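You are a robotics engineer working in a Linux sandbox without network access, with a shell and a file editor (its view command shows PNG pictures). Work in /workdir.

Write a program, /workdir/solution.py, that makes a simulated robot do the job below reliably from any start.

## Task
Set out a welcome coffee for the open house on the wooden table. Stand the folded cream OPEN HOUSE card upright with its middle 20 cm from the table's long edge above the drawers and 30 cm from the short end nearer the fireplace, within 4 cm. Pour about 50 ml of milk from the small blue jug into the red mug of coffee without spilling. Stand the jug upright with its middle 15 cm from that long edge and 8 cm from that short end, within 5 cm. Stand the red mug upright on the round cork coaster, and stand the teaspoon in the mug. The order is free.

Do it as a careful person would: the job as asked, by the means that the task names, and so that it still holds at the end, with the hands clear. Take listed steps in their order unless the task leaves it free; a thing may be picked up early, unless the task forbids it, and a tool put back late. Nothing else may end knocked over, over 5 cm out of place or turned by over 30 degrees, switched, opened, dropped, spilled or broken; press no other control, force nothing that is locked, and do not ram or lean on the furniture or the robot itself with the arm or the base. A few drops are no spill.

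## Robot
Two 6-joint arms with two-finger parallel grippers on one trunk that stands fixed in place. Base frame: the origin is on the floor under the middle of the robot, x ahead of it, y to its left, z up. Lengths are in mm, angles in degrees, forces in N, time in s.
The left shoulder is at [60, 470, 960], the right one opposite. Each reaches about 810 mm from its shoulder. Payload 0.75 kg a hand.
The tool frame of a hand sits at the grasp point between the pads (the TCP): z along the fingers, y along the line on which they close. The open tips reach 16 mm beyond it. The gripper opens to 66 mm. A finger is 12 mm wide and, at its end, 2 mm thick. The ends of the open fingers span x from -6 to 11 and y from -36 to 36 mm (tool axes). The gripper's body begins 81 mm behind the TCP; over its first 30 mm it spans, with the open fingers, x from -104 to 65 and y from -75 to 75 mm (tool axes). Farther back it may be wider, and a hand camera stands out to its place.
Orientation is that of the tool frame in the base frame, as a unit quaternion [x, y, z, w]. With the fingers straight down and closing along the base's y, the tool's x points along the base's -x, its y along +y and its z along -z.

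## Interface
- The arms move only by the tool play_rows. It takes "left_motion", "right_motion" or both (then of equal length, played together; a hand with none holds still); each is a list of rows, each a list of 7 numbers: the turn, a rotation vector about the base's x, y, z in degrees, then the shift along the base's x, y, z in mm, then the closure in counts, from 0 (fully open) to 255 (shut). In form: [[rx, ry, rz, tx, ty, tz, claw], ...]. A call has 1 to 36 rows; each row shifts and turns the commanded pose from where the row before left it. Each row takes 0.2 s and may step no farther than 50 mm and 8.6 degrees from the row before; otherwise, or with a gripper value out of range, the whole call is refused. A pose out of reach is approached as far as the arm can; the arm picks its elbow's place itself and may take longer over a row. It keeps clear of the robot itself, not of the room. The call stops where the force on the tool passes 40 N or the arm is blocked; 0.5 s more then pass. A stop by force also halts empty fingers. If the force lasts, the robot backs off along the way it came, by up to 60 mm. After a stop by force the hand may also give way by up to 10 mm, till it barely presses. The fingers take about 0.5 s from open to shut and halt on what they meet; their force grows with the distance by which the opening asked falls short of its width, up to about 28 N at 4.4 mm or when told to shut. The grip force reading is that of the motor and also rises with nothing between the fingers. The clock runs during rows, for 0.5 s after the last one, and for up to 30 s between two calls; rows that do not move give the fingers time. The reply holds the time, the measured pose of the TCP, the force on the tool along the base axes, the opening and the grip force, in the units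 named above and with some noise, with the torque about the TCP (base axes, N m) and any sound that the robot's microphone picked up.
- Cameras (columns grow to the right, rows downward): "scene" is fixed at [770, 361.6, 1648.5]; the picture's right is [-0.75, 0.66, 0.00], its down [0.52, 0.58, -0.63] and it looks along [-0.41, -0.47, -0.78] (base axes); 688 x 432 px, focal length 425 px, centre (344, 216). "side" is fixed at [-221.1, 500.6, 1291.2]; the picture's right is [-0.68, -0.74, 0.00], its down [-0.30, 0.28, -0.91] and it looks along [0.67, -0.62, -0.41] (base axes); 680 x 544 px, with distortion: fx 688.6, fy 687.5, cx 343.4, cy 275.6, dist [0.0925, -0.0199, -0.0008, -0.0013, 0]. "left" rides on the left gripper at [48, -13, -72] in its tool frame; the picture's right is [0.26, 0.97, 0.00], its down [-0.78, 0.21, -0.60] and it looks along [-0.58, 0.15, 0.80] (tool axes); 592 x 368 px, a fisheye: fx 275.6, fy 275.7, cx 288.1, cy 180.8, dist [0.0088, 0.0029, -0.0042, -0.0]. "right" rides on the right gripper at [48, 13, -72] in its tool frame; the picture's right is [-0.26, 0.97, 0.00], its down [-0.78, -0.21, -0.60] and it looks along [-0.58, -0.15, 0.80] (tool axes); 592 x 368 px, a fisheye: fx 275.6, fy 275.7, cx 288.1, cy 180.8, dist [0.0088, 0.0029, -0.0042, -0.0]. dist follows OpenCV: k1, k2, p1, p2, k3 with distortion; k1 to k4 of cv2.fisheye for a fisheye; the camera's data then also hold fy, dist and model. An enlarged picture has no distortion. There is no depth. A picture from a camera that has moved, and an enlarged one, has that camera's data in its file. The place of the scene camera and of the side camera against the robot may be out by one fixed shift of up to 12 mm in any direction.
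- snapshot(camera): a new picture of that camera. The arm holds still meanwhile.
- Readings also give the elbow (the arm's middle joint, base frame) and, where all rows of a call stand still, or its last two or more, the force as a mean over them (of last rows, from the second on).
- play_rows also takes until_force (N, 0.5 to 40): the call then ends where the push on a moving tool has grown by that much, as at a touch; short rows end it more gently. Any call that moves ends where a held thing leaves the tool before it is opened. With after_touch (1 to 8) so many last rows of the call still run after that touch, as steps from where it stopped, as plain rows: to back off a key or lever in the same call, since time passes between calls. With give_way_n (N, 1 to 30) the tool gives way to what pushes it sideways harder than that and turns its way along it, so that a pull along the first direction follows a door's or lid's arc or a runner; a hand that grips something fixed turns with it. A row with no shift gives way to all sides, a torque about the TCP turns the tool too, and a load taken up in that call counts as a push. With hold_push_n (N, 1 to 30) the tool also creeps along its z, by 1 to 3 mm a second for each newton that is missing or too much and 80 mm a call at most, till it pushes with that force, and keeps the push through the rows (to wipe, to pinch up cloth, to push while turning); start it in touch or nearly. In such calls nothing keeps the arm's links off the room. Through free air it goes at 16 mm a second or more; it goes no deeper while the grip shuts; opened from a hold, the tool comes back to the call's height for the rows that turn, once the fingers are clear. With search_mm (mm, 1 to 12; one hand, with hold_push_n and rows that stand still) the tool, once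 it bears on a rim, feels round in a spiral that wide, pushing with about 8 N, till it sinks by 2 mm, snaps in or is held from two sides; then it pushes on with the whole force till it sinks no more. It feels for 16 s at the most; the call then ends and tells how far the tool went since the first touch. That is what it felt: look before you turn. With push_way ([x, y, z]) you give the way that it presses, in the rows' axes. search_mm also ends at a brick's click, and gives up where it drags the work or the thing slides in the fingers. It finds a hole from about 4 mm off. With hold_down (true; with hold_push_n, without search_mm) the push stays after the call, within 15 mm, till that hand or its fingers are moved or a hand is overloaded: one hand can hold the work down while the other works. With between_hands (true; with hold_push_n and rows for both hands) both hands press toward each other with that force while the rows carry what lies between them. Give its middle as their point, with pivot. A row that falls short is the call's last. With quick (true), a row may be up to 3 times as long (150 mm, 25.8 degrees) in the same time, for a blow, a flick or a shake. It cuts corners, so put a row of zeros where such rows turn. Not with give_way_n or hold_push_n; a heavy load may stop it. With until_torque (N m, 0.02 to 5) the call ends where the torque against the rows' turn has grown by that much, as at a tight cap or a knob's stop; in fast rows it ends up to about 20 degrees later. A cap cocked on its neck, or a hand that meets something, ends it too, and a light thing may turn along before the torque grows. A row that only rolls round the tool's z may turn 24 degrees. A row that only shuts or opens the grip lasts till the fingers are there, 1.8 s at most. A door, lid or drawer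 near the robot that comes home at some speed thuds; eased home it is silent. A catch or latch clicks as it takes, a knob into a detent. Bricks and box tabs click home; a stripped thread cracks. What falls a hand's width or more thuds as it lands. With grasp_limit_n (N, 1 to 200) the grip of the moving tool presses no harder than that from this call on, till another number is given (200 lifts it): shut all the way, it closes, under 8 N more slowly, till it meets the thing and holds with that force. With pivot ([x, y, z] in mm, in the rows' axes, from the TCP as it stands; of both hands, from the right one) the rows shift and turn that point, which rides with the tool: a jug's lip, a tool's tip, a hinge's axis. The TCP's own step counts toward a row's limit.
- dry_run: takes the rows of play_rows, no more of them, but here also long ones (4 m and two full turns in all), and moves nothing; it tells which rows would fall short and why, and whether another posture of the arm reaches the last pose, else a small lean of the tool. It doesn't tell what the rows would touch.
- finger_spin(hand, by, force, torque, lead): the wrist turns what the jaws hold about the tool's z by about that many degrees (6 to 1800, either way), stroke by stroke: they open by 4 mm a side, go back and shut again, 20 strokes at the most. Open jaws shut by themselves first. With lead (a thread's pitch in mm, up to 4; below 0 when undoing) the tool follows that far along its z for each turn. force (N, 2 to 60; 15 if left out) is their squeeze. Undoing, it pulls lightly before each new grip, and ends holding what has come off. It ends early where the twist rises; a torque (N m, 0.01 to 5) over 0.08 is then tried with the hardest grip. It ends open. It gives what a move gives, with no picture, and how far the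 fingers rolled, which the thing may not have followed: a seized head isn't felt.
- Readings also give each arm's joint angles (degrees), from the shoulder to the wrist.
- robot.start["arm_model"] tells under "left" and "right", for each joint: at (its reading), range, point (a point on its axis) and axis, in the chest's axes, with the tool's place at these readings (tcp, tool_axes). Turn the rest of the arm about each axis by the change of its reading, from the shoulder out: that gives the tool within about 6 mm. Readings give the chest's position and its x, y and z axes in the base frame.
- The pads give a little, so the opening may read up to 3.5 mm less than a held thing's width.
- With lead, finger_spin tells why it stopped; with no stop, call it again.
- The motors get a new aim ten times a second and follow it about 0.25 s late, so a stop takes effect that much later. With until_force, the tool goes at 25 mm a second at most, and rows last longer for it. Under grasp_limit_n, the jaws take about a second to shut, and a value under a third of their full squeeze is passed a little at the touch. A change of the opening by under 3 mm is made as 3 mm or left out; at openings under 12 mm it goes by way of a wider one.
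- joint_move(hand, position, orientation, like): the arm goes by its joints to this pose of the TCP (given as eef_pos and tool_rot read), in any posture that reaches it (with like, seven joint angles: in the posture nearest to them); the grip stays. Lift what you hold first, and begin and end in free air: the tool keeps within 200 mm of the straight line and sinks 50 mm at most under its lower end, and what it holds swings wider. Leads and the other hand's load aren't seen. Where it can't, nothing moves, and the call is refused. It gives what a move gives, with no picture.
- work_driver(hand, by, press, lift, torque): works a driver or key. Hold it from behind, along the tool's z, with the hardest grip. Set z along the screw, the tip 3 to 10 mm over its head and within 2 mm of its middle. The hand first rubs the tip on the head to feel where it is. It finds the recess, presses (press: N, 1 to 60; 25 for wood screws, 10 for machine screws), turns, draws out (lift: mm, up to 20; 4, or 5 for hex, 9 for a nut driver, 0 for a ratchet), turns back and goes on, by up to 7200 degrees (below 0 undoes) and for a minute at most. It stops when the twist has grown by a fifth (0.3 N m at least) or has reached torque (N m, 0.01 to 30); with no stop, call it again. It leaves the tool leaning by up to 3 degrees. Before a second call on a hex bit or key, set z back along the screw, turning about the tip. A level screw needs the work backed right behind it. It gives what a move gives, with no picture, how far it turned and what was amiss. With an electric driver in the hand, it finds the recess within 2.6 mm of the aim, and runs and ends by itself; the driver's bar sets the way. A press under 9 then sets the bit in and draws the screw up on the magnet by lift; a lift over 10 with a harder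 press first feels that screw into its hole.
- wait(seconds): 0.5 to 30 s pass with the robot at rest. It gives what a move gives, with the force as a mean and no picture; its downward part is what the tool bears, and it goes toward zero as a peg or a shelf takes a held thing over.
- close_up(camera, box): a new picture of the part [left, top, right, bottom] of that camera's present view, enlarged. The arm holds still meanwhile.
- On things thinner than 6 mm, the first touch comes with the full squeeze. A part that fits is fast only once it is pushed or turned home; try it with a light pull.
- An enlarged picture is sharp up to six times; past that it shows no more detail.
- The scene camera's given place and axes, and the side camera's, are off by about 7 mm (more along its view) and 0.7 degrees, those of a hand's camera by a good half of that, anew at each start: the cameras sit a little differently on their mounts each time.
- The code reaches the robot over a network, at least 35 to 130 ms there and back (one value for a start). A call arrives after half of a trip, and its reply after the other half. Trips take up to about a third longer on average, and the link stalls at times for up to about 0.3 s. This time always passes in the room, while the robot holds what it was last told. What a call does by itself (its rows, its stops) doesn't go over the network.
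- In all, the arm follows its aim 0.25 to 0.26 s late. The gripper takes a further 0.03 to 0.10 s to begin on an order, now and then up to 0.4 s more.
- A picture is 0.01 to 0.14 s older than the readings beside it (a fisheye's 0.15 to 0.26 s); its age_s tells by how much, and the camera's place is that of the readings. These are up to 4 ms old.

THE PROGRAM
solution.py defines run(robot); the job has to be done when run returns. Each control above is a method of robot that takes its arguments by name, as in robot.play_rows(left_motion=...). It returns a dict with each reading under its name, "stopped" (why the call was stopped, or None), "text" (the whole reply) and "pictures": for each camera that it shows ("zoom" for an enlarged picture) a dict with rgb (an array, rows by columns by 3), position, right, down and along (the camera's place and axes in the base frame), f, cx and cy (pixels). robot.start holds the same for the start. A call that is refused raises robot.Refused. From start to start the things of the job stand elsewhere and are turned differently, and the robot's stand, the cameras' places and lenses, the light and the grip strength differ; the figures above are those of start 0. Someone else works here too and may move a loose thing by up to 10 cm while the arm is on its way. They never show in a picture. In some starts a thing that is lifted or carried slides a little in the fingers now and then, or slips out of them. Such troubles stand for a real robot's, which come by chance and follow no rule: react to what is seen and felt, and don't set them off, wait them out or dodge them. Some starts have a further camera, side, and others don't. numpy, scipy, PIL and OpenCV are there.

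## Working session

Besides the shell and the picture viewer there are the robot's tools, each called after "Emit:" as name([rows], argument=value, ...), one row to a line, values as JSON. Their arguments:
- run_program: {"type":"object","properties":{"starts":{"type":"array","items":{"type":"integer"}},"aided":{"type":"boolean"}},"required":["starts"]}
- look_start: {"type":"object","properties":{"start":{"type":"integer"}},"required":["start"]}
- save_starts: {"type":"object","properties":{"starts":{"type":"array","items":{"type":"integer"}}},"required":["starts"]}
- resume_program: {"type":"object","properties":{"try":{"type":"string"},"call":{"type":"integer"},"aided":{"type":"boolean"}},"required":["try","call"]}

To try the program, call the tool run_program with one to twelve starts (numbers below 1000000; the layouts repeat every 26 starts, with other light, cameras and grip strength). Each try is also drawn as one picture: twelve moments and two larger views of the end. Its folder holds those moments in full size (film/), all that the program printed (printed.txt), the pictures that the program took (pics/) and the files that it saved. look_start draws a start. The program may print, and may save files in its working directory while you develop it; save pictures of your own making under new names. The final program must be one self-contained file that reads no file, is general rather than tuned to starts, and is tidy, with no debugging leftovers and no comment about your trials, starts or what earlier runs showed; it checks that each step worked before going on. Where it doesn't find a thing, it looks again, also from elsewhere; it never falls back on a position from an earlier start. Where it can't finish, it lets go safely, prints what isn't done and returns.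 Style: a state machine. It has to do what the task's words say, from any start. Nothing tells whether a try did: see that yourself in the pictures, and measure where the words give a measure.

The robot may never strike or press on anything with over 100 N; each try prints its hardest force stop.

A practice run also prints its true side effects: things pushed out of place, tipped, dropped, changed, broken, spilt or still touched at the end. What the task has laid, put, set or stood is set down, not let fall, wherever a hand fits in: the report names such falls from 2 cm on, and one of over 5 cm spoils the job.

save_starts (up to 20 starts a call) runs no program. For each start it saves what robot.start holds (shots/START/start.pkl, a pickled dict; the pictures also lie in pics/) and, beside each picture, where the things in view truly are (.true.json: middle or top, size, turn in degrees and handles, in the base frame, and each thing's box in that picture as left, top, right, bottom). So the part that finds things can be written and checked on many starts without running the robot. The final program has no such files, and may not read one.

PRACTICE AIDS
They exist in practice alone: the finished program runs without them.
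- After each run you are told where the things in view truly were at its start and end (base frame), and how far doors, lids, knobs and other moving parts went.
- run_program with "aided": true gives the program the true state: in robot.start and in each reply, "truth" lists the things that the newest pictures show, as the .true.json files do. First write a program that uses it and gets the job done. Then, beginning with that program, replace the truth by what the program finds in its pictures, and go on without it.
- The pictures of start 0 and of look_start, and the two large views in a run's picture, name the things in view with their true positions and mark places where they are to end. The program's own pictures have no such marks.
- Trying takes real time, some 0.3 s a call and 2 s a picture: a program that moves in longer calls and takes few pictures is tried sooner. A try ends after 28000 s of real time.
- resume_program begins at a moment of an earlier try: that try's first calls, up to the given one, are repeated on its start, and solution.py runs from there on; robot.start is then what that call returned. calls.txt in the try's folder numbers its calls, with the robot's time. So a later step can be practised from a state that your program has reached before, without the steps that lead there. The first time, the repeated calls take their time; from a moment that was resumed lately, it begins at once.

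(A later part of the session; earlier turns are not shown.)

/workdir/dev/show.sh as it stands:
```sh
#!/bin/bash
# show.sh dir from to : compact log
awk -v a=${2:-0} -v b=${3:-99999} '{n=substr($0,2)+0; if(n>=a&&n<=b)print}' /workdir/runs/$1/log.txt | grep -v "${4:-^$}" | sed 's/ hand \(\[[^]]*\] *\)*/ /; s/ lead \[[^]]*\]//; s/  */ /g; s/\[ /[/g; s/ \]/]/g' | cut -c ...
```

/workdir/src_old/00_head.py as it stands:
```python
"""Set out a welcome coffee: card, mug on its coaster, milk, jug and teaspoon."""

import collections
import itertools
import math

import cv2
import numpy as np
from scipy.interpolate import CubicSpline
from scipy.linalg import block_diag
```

View /workdir/runs/023_start225/film.png

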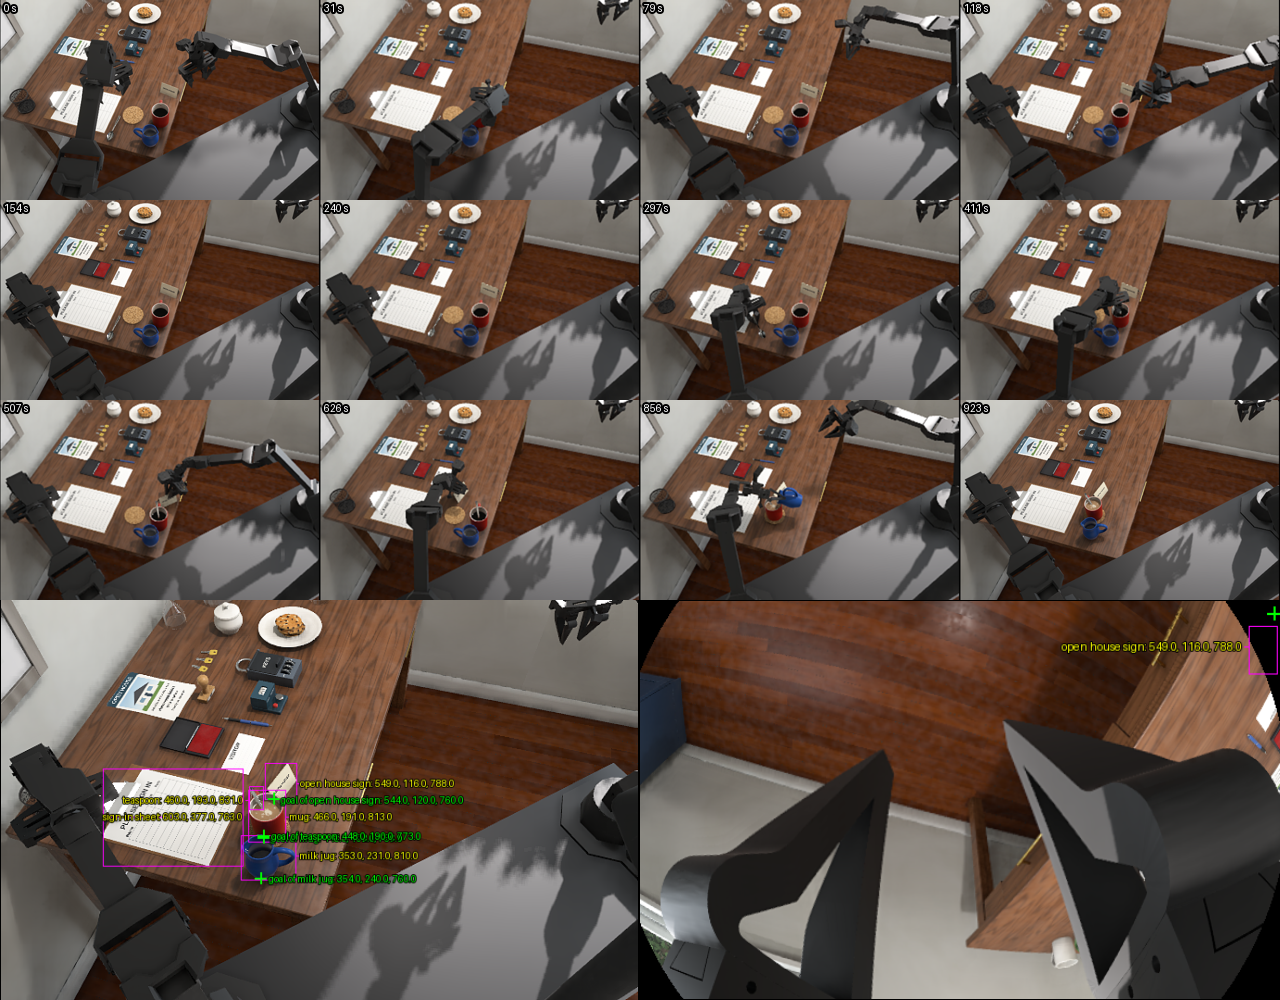

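```bash
cd /workdir && dev/show.sh 023_start225 92 190 'fit\|==' | cut -c1-175; echo; dev/show.sh 023_start52 244 264 'fit\|==' | cut -c1-175; echo;  dev/show.sh 023_start222 324 346 'fit\|==' | cut -c1-175; echo; dev/show.sh 023_start225 392 424 'fit\|==' | cut -c1-175
```

```text
[94 189] obs l car(-7 -0 -1) coa(-6 0 -0) jug(-5 3 -0) mug(-6 1 -1) spo(-5 1 -0) 
[96 192] go 2 calls, off [-0. -0. 0. 0.3 0. 0.]
[97 194] go 1 calls, off [-0. -0. -0.2 0.5 0.3 3.8]
[98 195] fingers (0, 200) -> 8.0
[100 198] go 2 calls, off [0.2 0.2 0.2 -0.7 0.6 -1.6]
[104 199] obs l car(-7 -0 -1) coa(-6 0 -0) jug(-5 3 -0) mug(-6 1 -1) HELD spoon slid [-0.1 -0.1 1.9 -0.7 0.1 1.] lean 0.8 low 17.8 w 8.0 
[105 202] REPLY play_rows stopped in row 7 (left hand): the held thing left the tool; the commanded pose is now the measured one [] 
[105 202] TROUBLE the left arm was stopped: stopped in row 7 (left hand): the held thing left the tool; the commanded pose is now the measured one
[107 204] fingers (23, 200) -> 23.0
[108 207] go 1 calls, off [0.2 0.3 -0.4 -0. -0.6 -0.7]
[112 208] obs l car(-7 0 -1) coa(-6 0 -0) jug(-5 3 -0) mug(-6 2 -1) spo(-9 6 -1) 
[115 212] obs car(-7 0 -1) coa(-6 0 -0) jug(-5 3 0) mug(-6 2 -1) spo(-4 1 -1) 
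[115 212] errand spoon left aside_aim lean 20 at [75.9 0. 15.6] leeway 24 move 432 26 s
[116 240] fingers (23,) -> 23.0
[121 245] obs l car(-7 0 -1) coa(-6 0 -0) jug(-5 3 -0) mug(-6 2 -1) spo(-5 3 -1) 
[124 249] go 3 calls, off [0. -0.3 0.2 0.4 0.2 -0.4]
[128 250] obs l car(-7 0 -1) coa(-6 0 -0) jug(-5 3 -0) mug(-6 2 -1) spo(-5 3 -1) 
[133 258] go 5 calls, off [0.1 -0.2 -0.1 0.3 -0.5 0.8]
[137 258] obs l car(-7 0 -1) coa(-6 0 -0) jug(-5 3 -0) mug(-6 2 -1) spo(-4 2 -1) 
[140 263] go 3 calls, off [-0.2 0.1 -0. -0.5 0.3 -0.4]
[141 264] go 1 calls, off [0.3 0.3 -0.1 -0.4 0.9 4.6]
[142 266] fingers (0, 200) -> 6.3
[149 275] go 7 calls, off [-0.3 -0.1 -0.2 -0.5 -0.3 0.]
[153 276] obs l car(-7 0 -1) coa(-6 1 -0) jug(-5 3 -0) mug(-5 2 -1) HELD spoon slid [-1.9 0. 0.7 0.5 -1.6 0.1] lean 1.4 low 18.2 w 6.2 
[154 279] go 1 calls, off [0.3 0. 0.3 -1. 0.1 -1.6]
[159 282] obs l car(-7 0 -1) coa(-6 1 -0) jug(-5 3 0) mug(-5 2 -1) HELD spoon slid [-0.2 -0.9 -1.1 1.2 -1.2 -2.3] lean 0.8 low 24.6 w 6.2 
[161 286] go 2 calls, off [-0.2 -0.1 -0.2 0.8 -0.8 -0.5]
[163 289] go 2 calls, off [-0.2 -0.1 -0.2 0.6 0.3 -0.]
[164 290] go 1 calls, off [-0.1 -0.5 0.2 1.9 -0.9 6.5]
[168 291] obs l car(-7 0 -1) coa(-6 1 -0) jug(-5 3 -0) mug(-5 2 -1) HELD spoon slid [-1. 1.8 0.2 0.5 0.5 -0.2] lean 1.6 low 4.2 w 6.2 
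[169 294] go 1 calls, off [-0.1 -0.3 0.2 2.7 -1.6 7.1]
[173 295] obs l car(-7 0 -1) coa(-6 1 -0) jug(-5 3 -0) mug(-5 2 -1) HELD spoon slid [-0.1 2. -0. 0.8 0.1 -2.2] lean 1.4 low 4.1 w 6.2 
[174 297] go 1 calls, off [-0.6 -0.9 0.1 4.5 -2.4 8.6]
[178 298] obs l car(-7 0 -1) coa(-6 1 -0) jug(-5 3 -0) mug(-5 2 -1) HELD spoon slid [0.2 1.8 0.1 0.2 0.1 -2.3] lean 1.0 low 3.5 w 6.2 
[179 300] fingers (23, 200) -> 23.0
[180 303] go 1 calls, off [0.2 0.2 0.3 -1.3 0.5 0.2]
[186 304] seek spoon False 2.10 -> 2.10 [0. 0. 0. 0. 0. 0.]
[186 304] obs l car(-7 0 -1) coa(-6 1 -0) jug(-5 3 0) mug(-5 2 -1) spo(-6 3 0) missing {'spoon'}
[189 314] obs car(-7 0 -1) coa(-6 1 -0) jug(-5 3 0) mug(-6 2 -1) spo(-3 -2 2) 
[189 314] errand spoon left aim lean 20 at [101.9 0. 15.6] leeway 23 move 2 0 s
[190 316] fingers (23,) -> 23.2

[244 450] go 10 calls, off [-0.1 0.1 -0.1 -1.5 -0.6 -1.3]
[248 451] obs r car(2 2 -1) coa(4 1 -0) jug(4 2 -0) mug(4 1 -1) 
[251 455] go 3 calls, off [-0.1 0.2 0.3 -0.4 -0.5 0.4]
[252 458] fingers (0, 7) -> 19.6
[253 460] REPLY play_rows stopped in row 5 (right hand): the held thing left the tool; the commanded pose is now the measured one [] 
[253 460] TROUBLE the right arm was stopped: stopped in row 5 (right hand): the held thing left the tool; the commanded pose is now the measured one
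[255 463] fingers (40, 7) -> 40.1
[256 466] go 1 calls, off [0.1 -0.1 0. -0.5 -0.7 2.7]
[260 467] obs r car(2 1 -0) coa(4 1 -0) jug(4 3 -1) mug(4 1 -1) 
[263 475] obs car(2 1 -0) coa(4 1 -0) jug(4 2 -0) mug(4 1 -1) 
[263 475] errand card right aside_aim lean 34 at [-10.3 3.3 46.] leeway 6 move 63 33 s
[264 506] fingers (40,) -> 40.1

[325 563] go 7 calls, off [-0.3 -0.2 -0.1 0.4 -0.6 0.6]
[329 564] obs l car(1 -1 1) coa(0 -2 0) jug(2 -3 -0) mug(1 -2 0) 
[332 569] go 3 calls, off [-0.2 -0. -0.2 -0.2 -0.4 0.2]
[333 572] fingers (0, 7) -> 18.2
[334 574] REPLY play_rows stopped in row 8 (left hand): the held thing left the tool; the commanded pose is now the measured one [] 
[334 574] TROUBLE the left arm was stopped: stopped in row 8 (left hand): the held thing left the tool; the commanded pose is now the measured one
[336 577] fingers (40, 7) -> 40.0
[337 580] go 1 calls, off [0.3 0.2 -0. -0.8 0.4 0.7]
[341 581] obs l car(0 -1 0) coa(0 -2 0) jug(2 -2 -0) mug(1 -2 1) 
[345 592] obs car(0 -1 0) coa(0 -1 0) jug(2 -3 -0) mug(1 -2 0) 
[345 592] errand card left aim lean 50 at [10.2 0. 46.7] leeway 22 move 14 9 s
[346 602] fingers (40,) -> 40.0

[392 541] fingers (0, 7) -> 18.3
[398 549] go 6 calls, off [-0.1 0.4 0.2 0.3 -0.4 0.3]
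[402 550] obs l coa(-7 1 -0) jug(-5 2 0) mug(-6 1 -0) HELD card slid [0.6 1. 0.3 -0.7 -1.6 1.5] lean 1.1 low 15.8 w 17.4 
[404 555] go 2 calls, off [0. -0.3 -0.3 -1.2 0.3 0.6]
[408 556] obs l coa(-7 1 -0) jug(-5 2 0) mug(-6 1 -0) HELD card slid [0. -0.1 -0. -0.1 0. 0.2] lean 0.9 low 20.8 w 17.4 
[409 559] REPLY play_rows stopped in row 7 (left hand): the held thing left the tool; the commanded pose is now the measured one [] 
[409 559] TROUBLE the left arm was stopped: stopped in row 7 (left hand): the held thing left the tool; the commanded pose is now the measured one
[411 561] fingers (40, 7) -> 40.0
[412 564] go 1 calls, off [0. 0. 0.1 1.3 1.7 1.8]
[418 565] seek card True -0.01 -> 1.63 [0. 0. 0.8 -20. -24. 0.]
[420 565] obs l car(-6 -0 -1) coa(-7 1 -0) jug(-5 2 0) mug(-6 1 0) 
[423 573] obs car(-6 -0 -1) coa(-6 1 -0) jug(-5 2 0) mug(-6 1 -0) 
[423 573] errand card left aim lean 28 at [4.7 0. 49.6] leeway 27 move 8 0 s
[424 575] fingers (40,) -> 40.0
```

```bash
cd /workdir; ls; wc -l src/*.py solution.py; cat build.sh; ls runs | tail -20
```

```text
__pycache__
build.sh
dev
m1.png
m2.png
pics
runs
shots
solution.py
src
src_old
start0
    15 src/00_head.py
   126 src/10_geometry.py
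   244 src/20_shapes.py
    85 src/25_belief.py
   356 src/30_vision.py
   142 src/40_arm.py
   172 src/45_motion.py
   262 src/50_room.py
   284 src/60_plan.py
   100 src/65_grips.py
   514 src/90_job.py
  2441 solution.py
  4741 total
#!/bin/bash
# build.sh : solution.py = parts.  build.sh dev/hooks.py : with the logging hooks appended
cd /workdir
cat src/*.py $@ > solution.py
python -m py_compile solution.py && wc -l solution.py
019_start1
019_start2
020_start52
020_start54
020_start57
020_start59
020_start63
020_start68
022_start218
022_start224
022_start52
022_start54
022_start63
022_start68
023_start213
023_start218
023_start222
023_start225
023_start227
023_start52
```

```bash
cd /workdir; cat src/00_head.py src/10_geometry.py src/20_shapes.py src/25_belief.py
```

```text
"""Set out a welcome coffee: card, mug on its coaster, milk, jug and teaspoon."""

import collections
import contextlib
import functools
import itertools
import math

import cv2
import numpy as np
from scipy.interpolate import CubicSpline
from scipy.linalg import block_diag
from scipy.spatial.distance import cdist
from scipy.spatial.transform import Rotation

# ----------------------------------------------------------------------------
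# Geometry. Millimetres and degrees; a pose is a 4 x 4 matrix.
# ----------------------------------------------------------------------------

UP = np.array([0.0, 0.0, 1.0])


def first(pair):
    return pair[0]


def unit(v):
    v = np.asarray(v, float)
    return v / np.maximum(np.linalg.norm(v, axis=-1, keepdims=True), 1e-9)


def length(v):
    return float(np.linalg.norm(v))


def rot(vector):
    return cv2.Rodrigues(np.radians(np.asarray(vector, float)))[0]


def rot_x(angle):
    c, s = math.cos(math.radians(angle)), math.sin(math.radians(angle))
    return np.array([[1, 0, 0], [0, c, -s], [0, s, c]])


def rot_y(angle):
    c, s = math.cos(math.radians(angle)), math.sin(math.radians(angle))
    return np.array([[c, 0, s], [0, 1, 0], [-s, 0, c]])


def rot_z(angle):
    c, s = math.cos(math.radians(angle)), math.sin(math.radians(angle))
    return np.array([[c, -s, 0], [s, c, 0], [0, 0, 1]])


def rotvec(R):
    return np.degrees(cv2.Rodrigues(np.ascontiguousarray(R, dtype=float))[0].ravel())


def pose(R=None, p=(0, 0, 0)):
    T = np.eye(4)
    if R is not None:
        T[:3, :3] = R
    T[:3, 3] = p
    return T


def inv(T):
    return pose(T[:3, :3].T, -T[:3, :3].T @ T[:3, 3])


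def apply(T, points):
    return np.asarray(points, float) @ T[:3, :3].T + T[:3, 3]


def shifted(T, by):
    return pose(None, by) @ T


def backed(T, distance):
    return T @ pose(None, [0, 0, -distance])


def twisted(T, twist):
    """The pose turned about its own origin by twist[:3], then shifted by twist[3:]."""
    return pose(rot(twist[:3]) @ T[:3, :3], T[:3, 3] + twist[3:])


def twist_between(A, B):
    return np.r_[rotvec(B[:3, :3] @ A[:3, :3].T), B[:3, 3] - A[:3, 3]]


def blend(A, B, share):
    return twisted(A, share * twist_between(A, B))


def heading(angle):
    return rot_z(angle)[:, 0]


def bearing(v):
    return math.degrees(math.atan2(v[1], v[0]))


def wrap(angle):
    return (angle + 180) % 360 - 180


def lean(T):
    """How far the z axis of a pose is from upright."""
    return math.degrees(math.acos(np.clip(T[2, 2], -1, 1)))


def yaw_of(T):
    return np.degrees(np.arctan2(T[..., 1, 0], T[..., 0, 0]))


def standing(xy, yaw, z):
    return pose(rot_z(yaw), [xy[0], xy[1], z])


def tool_axes(z, x_hint):
    z = unit(z)
    x = unit(x_hint - z * (z @ x_hint))
    return np.column_stack([x, np.cross(z, x), z])


def polyline(points, spacing):
    """Evenly spread points along a polyline."""
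    points = np.asarray(points, float)
    run = np.r_[0, np.cumsum(np.linalg.norm(np.diff(points, axis=0), axis=1))]
    at = np.linspace(0, run[-1], max(2, int(run[-1] / spacing) + 1))
    return np.stack([np.interp(at, run, c) for c in points.T], -1)


def square_grid(radius, step):
    """Level offsets that fill a square."""
    ticks = np.arange(-round(radius / step), round(radius / step) + 1) * step
    x, y = np.meshgrid(ticks, ticks)
    return np.stack([x.ravel(), y.ravel(), 0.0 * x.ravel()], -1)


# ----------------------------------------------------------------------------
# Colours and shapes of the things. A shape has its origin on the table.
# ----------------------------------------------------------------------------

TABLE_Z = 760.0
# Steel on wood is less warm in colour than the ground; before any other ground it is just unlike it.
METALS = ("steel", "shiny")


def tint(rgb, kind):
    """How much colours look like a material, from 0 to 1."""
    r, g, b = rgb[..., 0] + 10, rgb[..., 1] + 10, rgb[..., 2] + 10
    if kind == "blue":
        like = ((b - r) / (b + r) + 0.12) / 0.55
    elif kind == "red":
        like = ((r - g - np.abs(g - b)) / (r + g) - 0.07) / 0.3
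    elif kind == "white":
        like = np.log(np.minimum(np.minimum(r, g), b) / 65) / 1.2
    elif kind == "dark":
        like = np.log(135 / np.maximum(np.maximum(r, g), b)) / 0.8
    else:
        warm, yellow = np.log(r / g), np.log(g / b)
        lit = np.clip((g - 35) / 45, 0, 1)
        if kind == "cork":
            like = np.clip((yellow - warm + 0.04) / 0.17, 0, 1) * np.clip((yellow - 0.1) / 0.15, 0, 1) * lit
        elif kind == "cream":
            off = 1.5 * np.maximum(warm - 0.09, 0) + 2 * np.maximum(-warm - 0.04, 0)
            like = (np.minimum(yellow - warm, 0.12) - off + 0.2) / 0.3 * lit
        else:
            like = np.minimum(0.6 - warm - yellow, 0.55 + warm + yellow) / 0.45
    return np.clip(like, 0, 1)


def contrast(inside, outside, kind):
    """How much two colours look like the inner and the outer side of a material's outline, up to 1."""
    if kind not in METALS:
        return tint(inside, kind) - tint(outside, kind)
    change = np.log((inside + 20) / (outside + 20))
    unlike = np.minimum(np.abs(change).max(-1) / 0.7, 1)
    if kind == "shiny":
        return unlike
    cooler = (change[..., 2] - change[..., 0]) / 0.3
    return np.clip(cooler * (1 + 2 * unlike), -1, 1) * tint(inside, kind)


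class Skin:
    """A smooth surface, given as a grid of points that closes round its second axis."""

    def __init__(self, grid, kind):
        self.kind = kind
        self.points = grid
        self.normals = unit(np.cross(np.roll(grid, -1, 1) - np.roll(grid, 1, 1), np.gradient(grid, axis=0)))

    def outline(self, eye):
        p, n = self.points, self.normals
        facing = (n * (p - eye)).sum(-1)
        found = []
        for a, b in (((p, n, facing), [np.roll(x, -1, 1) for x in (p, n, facing)]),
                     ([x[:-1] for x in (p, n, facing)], [x[1:] for x in (p, n, facing)])):
            at = a[2] * b[2] < 0
            w = (a[2][at] / (a[2][at] - b[2][at]))[:, None]
            found.append([a[k][at] * (1 - w) + b[k][at] * w for k in (0, 1)])
        return np.vstack([f[0] for f in found]), unit(np.vstack([f[1] for f in found]))


class Edge:
    """The border of a flat patch of colour, within a span of x, that is seen from the side `face` or from both."""

    def __init__(self, corners, kind, face=None, spacing=4.0, span=(-np.inf, np.inf)):
        self.kind, self.face = kind, face
        loop = np.vstack([corners, corners[:1]]).astype(float)
        line = polyline(loop, spacing)
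        points = (line[1:] + line[:-1]) / 2
        keep = (points[:, 0] >= span[0]) & (points[:, 0] < span[1])
        self.points, self.along = points[keep], unit(np.diff(line, axis=0))[keep]
        self.normal = unit(np.cross(loop[:-1], loop[1:]).sum(0))

    def outline(self, eye):
        view = eye - self.points
        side = np.sign(view @ self.normal)
        keep = np.ones(len(view), bool) if self.face is None else unit(view) @ unit(self.face) > 0.12
        return self.points[keep], unit(np.cross(self.along, view) * side[:, None])[keep]


def circle(radius, z, count=72):
    a = np.linspace(0, 2 * np.pi, count, endpoint=False)
    return np.stack([radius * np.cos(a), radius * np.sin(a), z + 0 * a], -1)


def lathe(profile, bulge=None):
    profile = np.asarray(profile, float)
    rings = np.vstack([polyline(profile[k:k + 2], 3.0)[:-1] for k in range(len(profile) - 1)] + [profile[-1:]])
    a = np.linspace(-np.pi, np.pi, 72, endpoint=False)[None]
    z = rings[:, :1] + 0 * a
    r = rings[:, 1:] + (bulge(z, a) if bulge else 0)
    return np.stack([r * np.cos(a), r * np.sin(a), z], -1)


def level_gap(across, up):
    """Signed distance from a body, given how far outside it a point is sideways and in height."""
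    return np.hypot(np.maximum(across, 0), np.maximum(up, 0)) + np.minimum(np.maximum(across, up), 0)


class Vessel:
    """A round body with a ring handle toward its x axis."""

    turns, turn_step, blob_error, extent = 360, 8, 64, 56.0

    def __init__(self, kind, profile, handle, thick, wide, bulge=None, rim=None):
        self.kind, self.profile = kind, np.array(profile, float)
        self.height, self.radius = self.profile.max(0)
        self.middle = np.array([0, 0, self.height / 2])
        curve = CubicSpline(np.linspace(0, 1, len(handle)), handle)
        t, a = np.linspace(0, 1, 27), np.linspace(0, 2 * np.pi, 16, endpoint=False)[None]
        x, z = curve(t).T[:, :, None]
        dx, dz = unit(curve(t, 1)).T[:, :, None]
        tube = np.stack([x + thick * dz * np.cos(a), wide * np.sin(a) + 0 * x, z - thick * dx * np.cos(a)], -1)
        self.handle, self.tube = np.hstack([x, 0 * x, z])[::2], (thick + wide) / 2
        self.body = [Skin(lathe(profile, bulge), kind)]
        if rim:
            self.body.append(Edge(circle(rim, self.height), "white", UP, 3.0))
        self.parts = self.body + [Skin(tube, kind)]
        self.cloud = np.vstack([self.body[0].points[1::4, ::6].reshape(-1, 3), self.body[0].points[-2, ::6],
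                                tube[::3, ::4].reshape(-1, 3)])

    def bulk(self, p):
        across = np.hypot(p[..., 0], p[..., 1]) - np.interp(p[..., 2], *self.profile[1:-1].T)
        return level_gap(across, np.maximum(-p[..., 2], p[..., 2] - self.height))

    def gap(self, p):
        to_handle = np.sqrt(((p[..., None, :] - self.handle) ** 2).sum(-1).min(-1))
        return np.minimum(self.bulk(p), to_handle - self.tube)


class Disc:
    """The coaster."""

    kind, radius, height = "cork", 50.0, 6.0
    turns, turn_step, blob_error, extent = 0, 1, 20, 50.0
    middle = np.array([0, 0, 6.0])

    def __init__(self):
        self.parts = self.body = [Skin(lathe([(0, 48), (0.5, 50), (5.3, 50), (6, 49)]), "cork")]
        self.cloud = circle(self.radius, self.height, 24)

    def gap(self, p):
        return level_gap(np.hypot(p[..., 0], p[..., 1]) - self.radius, p[..., 2] - self.height)

    bulk = gap


class Tent:
    """The folded card, with its ridge along x."""

    kind, radius, height = "cream", 35.0, 55.0
    turns, turn_step, blob_error, extent = 180, 6, 28, 50.0
    middle = np.array([0, 0, 28.0])
    half_length, half_base = 45.0, 23.0

    def __init__(self):
        x, h = self.half_length, self.height
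        sides = [np.array([[-x, y, 0], [x, y, 0], [x, 0, h], [-x, 0, h]]) for y in (self.half_base, -self.half_base)]
        self.parts = self.body = [Edge(s, "cream", np.array([0, h * np.sign(s[0, 1]), self.half_base])) for s in sides]
        self.cloud = np.vstack([part.points[::3] for part in self.parts] + sides)

    def gap(self, p):
        slope = math.atan2(self.half_base, self.height)
        across = np.abs(p[..., 1]) * math.cos(slope) + (p[..., 2] - self.height) * math.sin(slope)
        up = np.maximum(p[..., 2] - self.height, -p[..., 2])
        return level_gap(np.maximum(across, up), np.abs(p[..., 0]) - self.half_length)

    bulk = gap


class Spoon:
    """The teaspoon, with its origin under the bowl and its handle toward x."""

    radius, height = 14.0, 14.0
    turns, turn_step, blob_error, extent = 360, 3, 8, 120.0
    middle, tip = np.array([0, 0, 10.0]), np.array([-22, 0, 11.0])
    # Along the spoon: x, half width, height of the edge.
    stations = np.array([(-22.0, 1.3, 11.1), (-19.0, 7.2, 11.2), (-11.7, 11.4, 11.1), (-1.6, 14.2, 10.7),
                         (8.5, 14.0, 10.7), (16.7, 10.2, 11.7), (22.6, 2.9, 13.0), (35.3, 1.8, 13.6), (60.1, 2.9, 9.2),
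                         (84.8, 4.0, 4.2), (109.7, 4.6, 1.9), (115.7, 4.1, 2.7), (117.6, 1.6, 3.1)])

    def __init__(self, kind, spans):
        self.kind = kind
        border = np.vstack([self.stations * [1, -1, 1], self.stations[::-1]])
        self.parts = self.body = [Edge(border, kind, span=span) for span in spans]
        self.cloud = np.vstack([part.points[::2] for part in self.parts] + [border[:1] * [1, 0, 0]])

    def gap(self, p):
        x, half, top = self.stations.T
        across = np.abs(p[..., 1]) - np.interp(p[..., 0], x, half)
        along = np.maximum(x[0] - p[..., 0], p[..., 0] - x[-1])
        return level_gap(np.maximum(across, along), np.abs(p[..., 2] - np.interp(p[..., 0], x, top) + 3) - 3)

    def bulk(self, p):
        return np.full(p.shape[:-1], 99.0)


class Slab:
    """The plate of the robot's trunk."""

    middle, half, extent = np.array([-14.0, 0, 800]), np.array([188.0, 604, 37]), 640.0
    cloud = middle + half * np.array(list(itertools.product((1, -1), repeat=3)))

    def gap(self, p):
        beyond = np.abs(p - self.middle) - self.half
        return level_gap(beyond[..., :2].max(-1), beyond[..., 2])

    bulk = gap


def spout(z, angle):
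    return 8.5 * np.clip((z - 81.8) / 18.2, 0, 1) * np.exp(-((np.pi - np.abs(angle)) / 0.34) ** 2)


# Profiles are pairs of height and radius; handles are pairs of distance from the axis and height.
JUG = Vessel("blue",
             profile=[(0, 23.0), (0.3, 26.1), (1.5, 27.5), (10, 30.5), (20, 33.9), (30, 36.7), (38, 37.5), (46, 36.4),
                      (56, 34.2), (66, 31.9), (76, 30.0), (84, 29.7), (92, 30.2), (98.5, 31.1), (99.7, 30.9), (100, 29.0)],
             handle=[(33.0, 29.8), (50.4, 33.0), (60.5, 42.9), (69.3, 56.6), (68.9, 74.4), (53.3, 87.0), (30.0, 83.0)],
             thick=4.3, wide=6.6, bulge=spout)
MUG = Vessel("red",
             profile=[(0, 32.0), (0.5, 34.8), (2, 37.0), (5, 38.0), (20, 38.3), (50, 38.9), (93, 39.6), (94.6, 39.5),
                      (95, 37.0)],
             handle=[(37.3, 21.4), (54.6, 24.4), (65.4, 39.0), (70.8, 52.0), (69.0, 67.2), (57.1, 79.9), (38.0, 76.2)],
             thick=4.6, wide=7.3, rim=38.5)
JUG_LIP, MUG_BORE, MUG_FLOOR = np.array([-39.0, 0, 100]), 35.5, 7.0
SHAPES = {"jug": JUG, "mug": MUG, "coaster": Disc(), "card": Tent(), "spoon": Spoon("steel", [(-25, 22), (22, 120)])}
# Off the table the spoon mirrors whatever is round it, and in the mug only its handle shows.
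HELD_SPOON, DIPPED_SPOON = Spoon("shiny", [(-25, 120)]), Spoon("shiny", [(60, 120)])


def spoon_in_mug(turn, slope, foot=None):
    """The spoon's pose in the mug, leaning toward `turn` with its tip `foot` behind the middle of the floor.
    Without `foot` it rests on the rim."""
    if foot is None:
        foot = (MUG.height - MUG_FLOOR) * math.tan(math.radians(slope)) - MUG_BORE + 8
    R = rot_y(slope - 90)
    return pose(rot_z(turn)) @ pose(R, [-foot, 0, MUG_FLOOR + 1] - R @ Spoon.tip)


# ----------------------------------------------------------------------------
# Estimation. Cameras, joints and things each have six numbers that are fitted together.
# ----------------------------------------------------------------------------

class Placed:
    """A pose under estimation: a guess, relative to a parent if there is one, and its correction."""

    def __init__(self, guess, parent=None):
        self.put(guess, parent)

    def put(self, guess, parent=None):
        self.guess, self.parent, self.value = guess, parent, np.zeros(6)

    @property
    def local(self):
        return self.guess @ pose(rot(self.value[:3]), self.value[3:])

    @property
    def T(self):
        return self.local if self.parent is None else self.parent.T @ self.local

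    @property
    def at(self):
        return self.T[:3, 3]

    def rides_on(self, other):
        return self is other or isinstance(self.parent, Placed) and self.parent.rides_on(other)

    def lever(self):
        """The twist about the base's origin for one unit of each number of the correction."""
        T = self.T
        R = T[:3, :3]
        return np.block([[R, 0 * R], [np.radians(np.cross(T[:3, 3], R.T).T), R]])


class Joints:
    """An arm's joint readings, with the offsets between them and the true angles as the correction."""

    parent = None

    def __init__(self, kinematics):
        self.kinematics, self.read, self.value = kinematics, np.zeros(6), np.zeros(6)

    @property
    def T(self):
        return self.kinematics.tool(self.read + self.value)

    def lever(self):
        return self.kinematics.jacobian(self.read + self.value, np.zeros(3))


class Belief:
    """The joint Gaussian distribution of the corrections."""

    def __init__(self):
        self.blocks, self.mean, self.cov = [], np.zeros(0), np.zeros((0, 0))

    def dismiss(self, block):
        keep = np.repeat([b is not block for b in self.blocks], 6).astype(bool)
        self.blocks = [b for b in self.blocks if b is not block]
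        self.mean, self.cov = self.mean[keep], self.cov[keep][:, keep]

    def admit(self, block, spread):
        """Estimate a block afresh, with these standard deviations about its present value."""
        self.dismiss(block)
        self.blocks.append(block)
        self.mean, self.cov = np.r_[self.mean, block.value], block_diag(self.cov, np.diag(np.square(spread)))

    @property
    def values(self):
        return np.concatenate([b.value for b in self.blocks])

    def assume(self, values):
        for block, value in zip(self.blocks, values.reshape(-1, 6)):
            block.value = value.copy()

    def lever(self, placed):
        L = np.zeros((6, len(self.blocks), 6))
        while placed is not None:
            if placed in self.blocks:
                L[:, self.blocks.index(placed)] = placed.lever()
            placed = placed.parent
        return L.reshape(6, -1)
```

```bash
cd /workdir; cat src/30_vision.py
```

```text
# ----------------------------------------------------------------------------
# Vision: outlines of the shapes are laid over the pictures and fitted to edges.
# ----------------------------------------------------------------------------

class Thing(Placed):
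    def __init__(self, shape, guess, parent=None):
        super().__init__(guess, parent)
        self.shape = shape

    def place(self, T, parent):
        self.put(inv(parent.T) @ T, parent)

    @property
    def yaw(self):
        return yaw_of(self.T)

    @property
    def cloud(self):
        return apply(self.T, self.shape.cloud)

    def gap(self, points):
        return self.shape.gap(apply(inv(self.T), points))

    def hides(self, points, eye):
        """Which of the points lie behind this thing."""
        back = inv(self.T)
        p, eye = apply(back, points), apply(back, eye)
        way = unit(eye - p)
        nearest = ((self.shape.middle - p) * way).sum(-1, keepdims=True)
        depth = np.clip(nearest + np.linspace(-1, 1, 15) * self.shape.extent, 4, np.linalg.norm(eye - p, axis=-1)[:, None])
        return self.shape.bulk(p[:, None] + way[:, None] * depth[..., None]).min(1, initial=99) < 0.5

    def outline(self, eye, parts=None):
        """Each part with the points and outward normals of its visible outline."""
        T = self.T
        local = apply(inv(T), eye)
        for part in parts or self.shape.parts:
            p, n = part.outline(local)
            depth = np.arange(-90, 91, 6.0) if isinstance(part, Skin) else np.arange(6, 91, 6.0)
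            ray = (p + 1.5 * n)[:, None] + unit(local - p)[:, None] * depth[:, None]
            keep = self.shape.bulk(ray).min(1) > (0 if isinstance(part, Skin) else -2)
            if keep.any():
                yield part, apply(T, p[keep]), n[keep] @ T[:3, :3].T


def camera_pose(data):
    u, _, v = np.linalg.svd(np.column_stack([data["right"], data["down"], data["along"]]))
    return pose(u @ v, data["position"])


class Picture:
    """A picture, its lens and the estimated place of its camera."""

    def __init__(self, data, camera):
        self.camera = camera
        self.rgb = cv2.GaussianBlur(np.asarray(data["rgb"], np.float32), (0, 0), 0.6)
        self.focal = np.array([data["f"], data.get("fy", data["f"])], float)
        self.centre = np.array([data["cx"], data["cy"]], float)
        self.model, self.dist = data.get("model"), data.get("dist")
        self.free = np.zeros(self.rgb.shape[:2], np.float32)
        self.free[3:-3, 3:-3] = 1
        if self.model == "fisheye":
            v, u = np.indices(self.free.shape)
            self.free[np.hypot(u - self.centre[0], v - self.centre[1]) > 1.08 * self.focal[0]] = 0
        self.tints = {}
        self.refresh()

    def refresh(self):
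        self.T = self.camera.T
        self.eye = self.T[:3, 3]

    def project(self, points):
        q = (np.asarray(points, float) - self.eye) @ self.T[:3, :3]
        if self.model == "fisheye":
            r = np.maximum(np.hypot(q[..., 0], q[..., 1]), 1e-9)
            angle = np.arctan2(r, q[..., 2])
            bent = angle * np.polyval([*self.dist[::-1], 1], np.minimum(angle, 1.3) ** 2)
            xy = q[..., :2] * (bent / r)[..., None]
        else:
            xy = np.clip(q[..., :2] / np.maximum(q[..., 2:], 1e-3), -20, 20)
            if self.model:
                k1, k2, p1, p2, k3 = self.dist
                x, y = xy[..., 0], xy[..., 1]
                r2 = np.minimum(x * x + y * y, 1.0)
                gain = np.polyval([k3, k2, k1, 1], r2)
                xy = np.stack([x * gain + 2 * p1 * x * y + p2 * (r2 + 2 * x * x),
                               y * gain + 2 * p2 * x * y + p1 * (r2 + 2 * y * y)], -1)
        return xy * self.focal + self.centre

    def pixel_size(self, points):
        return np.linalg.norm(np.asarray(points) - self.eye, axis=-1) / self.focal[0]

    def hide(self, clouds):
        """Leave out what lies behind these convex bodies."""
        for cloud in clouds:
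            ahead = cloud[(cloud - self.eye) @ self.T[:3, 2] > 10]
            if len(ahead) > 2:
                hull = cv2.convexHull(np.round(self.project(ahead)).astype(np.int32))
                cv2.fillConvexPoly(self.free, hull, 0)
                cv2.polylines(self.free, [hull], True, 0, 5)

    def read(self, layer, pixels):
        """Values of a layer of the picture at an array of pixels."""
        flat = pixels.reshape(-1, 2).astype(np.float32)
        padded = np.zeros((len(flat) // 1024 + 1, 1024, 2), np.float32)
        padded.reshape(-1, 2)[:len(flat)] = flat
        values = cv2.remap(layer, padded, None, cv2.INTER_LINEAR)
        return values.reshape(-1, *layer.shape[2:])[:len(flat)].reshape(pixels.shape[:-1] + layer.shape[2:])

    def likeness(self, kind, points):
        """The tint at points of the room, and whether they are in view."""
        if kind not in self.tints:
            self.tints[kind] = cv2.GaussianBlur(tint(self.rgb, kind), (0, 0), 0.7)
        pixels = self.project(points)
        return self.read(self.tints[kind], pixels), self.read(self.free, pixels) > 0.99

    def parted(self, kind, inside, outside):
        """The contrast between pairs of points on the two sides of an outline; zero where they are out of view."""
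        if kind in METALS:
            pixels = self.project(np.stack([inside, outside]))
            return contrast(*self.read(self.rgb, pixels), kind) * (self.read(self.free, pixels) > 0.99).all(0)
        like, seen = self.likeness(kind, np.stack([inside, outside]))
        return (like[0] - like[1]) * seen.all(0)

    def edges(self, kind, points, normals, reach):
        """How far along its normal, within reach (mm), each outline point meets the edge of its colour."""
        size = self.pixel_size(points)
        step = np.maximum(size / 2, reach / 24)[:, None]
        ticks = np.arange(-32, 33)
        pixels = self.project(points[:, None] + normals[:, None] * (step * ticks)[..., None])
        rgb, free = self.read(self.rgb, pixels), self.read(self.free, pixels) > 0.99
        offsets = step * ticks[4:-4]
        limit = np.maximum(reach, 2 * size)[:, None]
        drop = contrast(rgb[:, :-8], rgb[:, 8:], kind) * (free[:, :-8] & free[:, 8:] & (np.abs(offsets) <= limit))
        rows = np.arange(len(points))
        best = np.argmax(drop * (1 - 0.4 * (offsets / limit) ** 2), axis=1)
        slope = np.linalg.norm(rgb[:, 2:-6] - rgb[:, 6:-2], axis=-1) * (np.abs(np.arange(57) - best[:, None]) <= 4)
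        peak = np.maximum(slope - 0.65 * slope.max(1, keepdims=True), 0) + 1e-9
        return (peak * offsets).sum(1) / peak.sum(1), drop[rows, best] > 0.22, free[:, 28] & free[:, 36]


def agreement(picture, thing, twists, parts=None, slack=2.2):
    """How well the outline parts the thing's colour from the ground, with the thing moved by each of
    many twists about the base's origin."""
    total, count = np.zeros(len(twists)), 0
    for part, p, n in thing.outline(picture.eye, parts):
        share = len(p)
        keep = np.linspace(0, share - 1, min(50, share)).astype(int)
        p, n = p[keep], n[keep] * np.maximum(slack, 1.3 * picture.pixel_size(p[keep]))[:, None]
        moved = p + twists[:, None, 3:]
        if twists[:, :3].any():
            moved = moved + np.cross(np.radians(twists[:, None, :3]), p)
        total += share * picture.parted(part.kind, moved - n, moved + n).mean(1)
        count += share
    return total / max(count, 1)


def slides(radius, step):
    grid = square_grid(radius, step)
    return np.hstack([0 * grid, grid])


def sweep(pictures, shape, start, radius, step=4.0):
    """Slide and turn a shape to where its outline agrees best with the pictures: (score, pose)."""
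    tried = slides(radius, step)
    if isinstance(shape, (Vessel, Disc)):
        scores = sum(agreement(p, Thing(shape, start), tried, shape.body, 0.7 * step) for p in pictures)
        start = twisted(start, tried[scores.argmax()])
        tried = slides(2, 2)
    best = -np.inf, None
    for angle in np.arange(0, shape.turns or 1, shape.turn_step):
        trial = Thing(shape, start @ pose(rot_z(angle)))
        scores = sum(agreement(p, trial, tried) for p in pictures)
        if scores.max() > best[0]:
            best = scores.max(), twisted(trial.T, tried[scores.argmax()])
    return best


def search(pictures, shape, around, radius, tries=4):
    """The likeliest place of a shape on the level through `around`: (score, pose)."""
    step = 4.0
    spots = square_grid(radius, step) + around
    side = math.isqrt(len(spots))
    ring = np.round(circle(1.8 * shape.radius / step, 0, 10)[:, :2]).astype(int)
    blobs = np.zeros((side, side), np.float32)
    for picture in pictures:
        pixels = picture.project(spots + shape.middle).reshape(side, side, 2)
        rgb = cv2.GaussianBlur(picture.read(picture.rgb, pixels), (0, 0), 0.2 * shape.radius / step)
        apart = np.array([contrast(rgb, np.roll(rgb, shift, (0, 1)), shape.kind) for shift in ring])
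        blobs += (apart.mean(0) - 0.5 * apart.std(0)) * picture.read(picture.free, pixels)
    blobs = cv2.GaussianBlur(blobs, (0, 0), 0.55 * shape.radius / step)
    peaks = np.flatnonzero((blobs == cv2.dilate(blobs, np.ones((9, 9)))) & (blobs > 0.03))
    found = [sweep(pictures, shape, pose(None, spots[k]), shape.blob_error)
             for k in peaks[np.argsort(-blobs.ravel()[peaks])][:tries]]
    return max(found, key=first, default=(0.0, None))


def swing(pictures, thing):
    """Turn and slide a held thing between the fingers to where it agrees best with the pictures: (score, pose)."""
    hand = thing.parent.T
    across = square_grid(8, 2.0)[:, [0, 2, 1]] @ hand[:3, :3].T
    tried, best = np.hstack([0 * across, across]), (-np.inf, None)
    for angle in range(-36, 37, 2):
        trial = Thing(thing.shape, hand @ pose(rot_y(angle)) @ thing.local)
        scores = sum(agreement(p, trial, tried) for p in pictures) - 0.006 * np.linalg.norm(across, axis=1) - 0.002 * abs(angle)
        if scores.max() > best[0]:
            best = scores.max(), twisted(trial.T, tried[scores.argmax()])
    return best


def align(belief, picture, things, cov):
    """Try places for a camera that is known only roughly (cov: of its twist), and take the one that agrees best."""
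    cov = cov + 1e-6 * np.eye(6)
    random = np.random.default_rng(0)
    best, root = np.zeros(6), np.linalg.cholesky(cov)
    picture.refresh()
    for scale, count in ((1.3, 1200), (0.6, 400), (0.3, 300), (0.15, 200)):
        twists = np.vstack([best, best + scale * random.standard_normal((count, 6)) @ root.T])
        scores = sum(agreement(picture, t, -twists, slack=1.5 + 2.5 * scale) for t in things)
        scores -= 0.008 * (np.linalg.solve(root, twists.T) ** 2).sum(0)
        best = twists[scores.argmax()]
    own = picture.camera
    while own not in belief.blocks:
        own = own.parent
    own.value = own.value + np.linalg.solve(own.lever(), best)
    picture.refresh()


def adjust(belief, pictures, things, reaches=(7, 5, 3.5, 2.5, 1.8, 1.5), blockers=()):
    """Fit the belief's values to the edges in the pictures. Returns the covariance after the fit and,
    by thing, picture and part, the shares of the outline that met an edge and that were in view."""
    prior = np.linalg.inv(belief.cov)
    for reach in reaches:
        shares = [np.zeros((len(pictures), len(thing.shape.parts), 2)) for thing in things]
        found = [(np.zeros((0, len(prior))), *np.zeros((3, 0)))]
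        levers = [belief.lever(thing) for thing in things]
        for i, picture in enumerate(pictures):
            picture.refresh()
            own = belief.lever(picture.camera)
            for j, thing in enumerate(things):
                outline = list(thing.outline(picture.eye))
                whole = sum(len(p) for _, p, _ in outline)
                for part, p, n in outline:
                    count = max(len(p), 15)
                    keep = picture.read(picture.free, picture.project(p)) > 0.99
                    for other in blockers:
                        if other is not thing and keep.any():
                            keep[keep] = ~other.hides(p[keep], picture.eye)
                    if not keep.any():
                        continue
                    p, n = p[keep], n[keep]
                    offset, met, seen = picture.edges(part.kind, p, n, reach)
                    sigma = np.hypot(0.5 * picture.pixel_size(p), 0.35)
                    close = met & seen & (np.abs(offset) < 2.5 * sigma)
                    shares[j][i, thing.shape.parts.index(part)] = close.sum() / count, seen.sum() / count
                    rows = np.hstack([np.radians(np.cross(p, n)), n])[met] @ (levers[j] - own)
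                    found.append((rows, offset[met], sigma[met], np.full(met.sum(), min(1.0, 50 / whole))))
        A, want, sigma, weight = map(np.concatenate, zip(*found))
        step = np.zeros(len(prior))
        for scale in (0.8 * reach, 0.5 * reach, 0.3 * reach, 0.25 * reach):
            w = weight / sigma ** 2 / (1 + ((A @ step - want) / np.maximum(scale, 1.3 * sigma)) ** 2) ** 2
            cov = np.linalg.inv(prior + A.T @ (A * w[:, None]))
            step = cov @ (prior @ (belief.mean - belief.values) + A.T @ (w * want))
        belief.assume(belief.values + step)
    for picture in pictures:
        picture.refresh()
    return (cov + cov.T) / 2, shares


def find_corner(pictures, inside, blockers):
    """The corner of the table near the points `inside`, from the edges that the pictures agree on at the table's
    height; the long edge faces the robot. Returns (score, pose): x runs from the long edge inward, y outward along
    the long edge."""
    step, centre = 3.0, np.r_[inside.mean(0)[:2], TABLE_Z]
    grid = square_grid(540, step) + centre
    side = math.isqrt(len(grid))
    maps = []
    for picture in pictures:
        picture.refresh()
        pixels = picture.project(grid)
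        seen = (picture.read(picture.free, pixels) > 0.99) & (picture.pixel_size(grid) < 3.5)
        for thing in blockers:
            shadow = thing.cloud
            share = (picture.eye[2] - TABLE_Z) / np.maximum(picture.eye[2] - shadow[:, 2:], 10)
            shadow = (picture.eye + (shadow - picture.eye) * share - grid[0])[:, :2] / step
            seen &= cv2.fillConvexPoly(np.ones((side, side), np.uint8), cv2.convexHull(shadow.astype(np.int32)), 0).ravel() > 0
        colour = np.log(picture.read(picture.rgb, pixels) + 15)
        maps.append(np.column_stack([colour, seen]).astype(np.float32).reshape(side, side, 4))
    best, middle = (0.0, None), (side - 1) / 2
    outward = bearing(centre)
    for yaw in np.arange(outward - 60, outward + 60, 1.0):
        sums = np.zeros((2, 2, side, side), np.float32)
        for flat in maps:
            turned = cv2.warpAffine(flat, cv2.getRotationMatrix2D((middle, middle), yaw, 1), (side, side))
            for k, run in enumerate(((1, 13), (13, 1))):
                smooth = cv2.blur(turned, run)
                a, b = np.roll(smooth, 1, 1 - k), np.roll(smooth, -1, 1 - k)
                seen = np.minimum(a[..., 3], b[..., 3]) > 0.995
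                change = functools.reduce(np.maximum, cv2.split(cv2.absdiff(a, b))[:3])
                sums[k] += np.minimum(change / 0.3, 1) * seen, seen
        edge = sums[:, 0] / (sums[:, 1] + 0.7)
        long_edge = cv2.boxFilter(edge[0], -1, (1, 170), anchor=(0, 169), borderType=cv2.BORDER_CONSTANT)
        short_edge = cv2.boxFilter(edge[1], -1, (110, 1), anchor=(0, 0), borderType=cv2.BORDER_CONSTANT)
        frame = standing(centre, yaw, TABLE_Z)
        local = apply(inv(frame), inside)
        ticks = (np.arange(side) - middle) * step
        room_x, room_y = local[:, 0].min() - ticks[None], ticks[:, None] - local[:, 1].max()
        facing = ticks[None] - inv(frame)[0, 3] > 150
        score = (long_edge + short_edge) * (facing & (room_x > 8) & (room_x < 200) & (room_y > 8) & (room_y < 200))
        row, column = np.unravel_index(score.argmax(), score.shape)
        if score.max() > best[0]:
            best = score.max(), frame @ pose(None, [ticks[column], ticks[row], 0])
    return best


def handle_shows(picture, poses):
    """For each pose of the spoon, how clearly its handle shows as a strip unlike the ground on both its sides."""
    x = np.arange(76, 115, 3.0)
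    half, z = (np.interp(x, Spoon.stations[:, 0], Spoon.stations[:, k]) for k in (1, 2))
    spine = np.array([apply(T, np.column_stack([x, 0 * x, z])) for T in poses])
    broadside = np.cross(poses[:, None, :3, 0], unit(picture.eye - spine))
    across = unit(broadside)
    wide = half * np.abs((across * poses[:, None, :3, 1]).sum(-1)) + np.maximum(2.5, 1.5 * picture.pixel_size(spine))
    pixels = picture.project([spine + side * across * wide[..., None] for side in (-1, 0, 1)])
    left, middle, right = picture.read(picture.rgb, pixels)
    apart = np.minimum(contrast(middle, left, "shiny"), contrast(middle, right, "shiny")) * (1 - tint(middle, "red"))
    return (apart * (picture.read(picture.free, pixels) > 0.99).all(0) * (broadside ** 2).sum(-1)).mean(1)


LEVELS = np.arange(30, 88, 0.25)


def waterline(picture, mug, blockers):
    """For each of the levels, how clearly the mug's far wall changes there from the drink to bare china."""
    picture.camera, mug, belief = Placed(picture.T), Thing(MUG, mug.T), Belief()
    belief.admit(mug, [0.3, 0.3, 1, 2, 2, 2])
    adjust(belief, [picture], [mug], (4, 2.5, 1.5, 1))
    eye = apply(inv(mug.T), picture.eye)
    ring = np.array([MUG_BORE * heading(bearing(eye) + a) for a in range(116, 245, 4)])
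    wall = ring + np.arange(LEVELS[0] - 1, LEVELS[-1] + 1.1, 0.25)[:, None, None] * UP
    mouth = wall + (eye - wall) * (MUG.height - wall[..., 2:]) / (eye[2] - wall[..., 2:])
    points = apply(mug.T, wall)
    pixels = picture.project(points)
    seen = (np.hypot(mouth[..., 0], mouth[..., 1]) < MUG_BORE - 1.5) & (picture.read(picture.free, pixels) > 0.99)
    for thing in blockers:
        hidden = thing.hides(points[::8].reshape(-1, 3), picture.eye).reshape(-1, len(ring))
        seen &= ~np.repeat(hidden, 8, 0)[:len(wall)]
    if not seen[-24:].any():
        return np.zeros(len(LEVELS))
    red, _, blue = np.moveaxis(np.log(picture.read(picture.rgb, pixels) + 20), -1, 0)
    warm = red - blue
    china = np.median(warm[-24:][seen[-24:]])
    step = np.clip(np.maximum((warm[:-8] - warm[8:]) / 0.25, (blue[8:] - blue[:-8]) / 0.8), 0, 1)
    return (step * np.clip(1.6 - np.abs(warm[8:] - china) / 0.2, 0, 1) * seen[8:] * seen[:-8]).mean(1)
```

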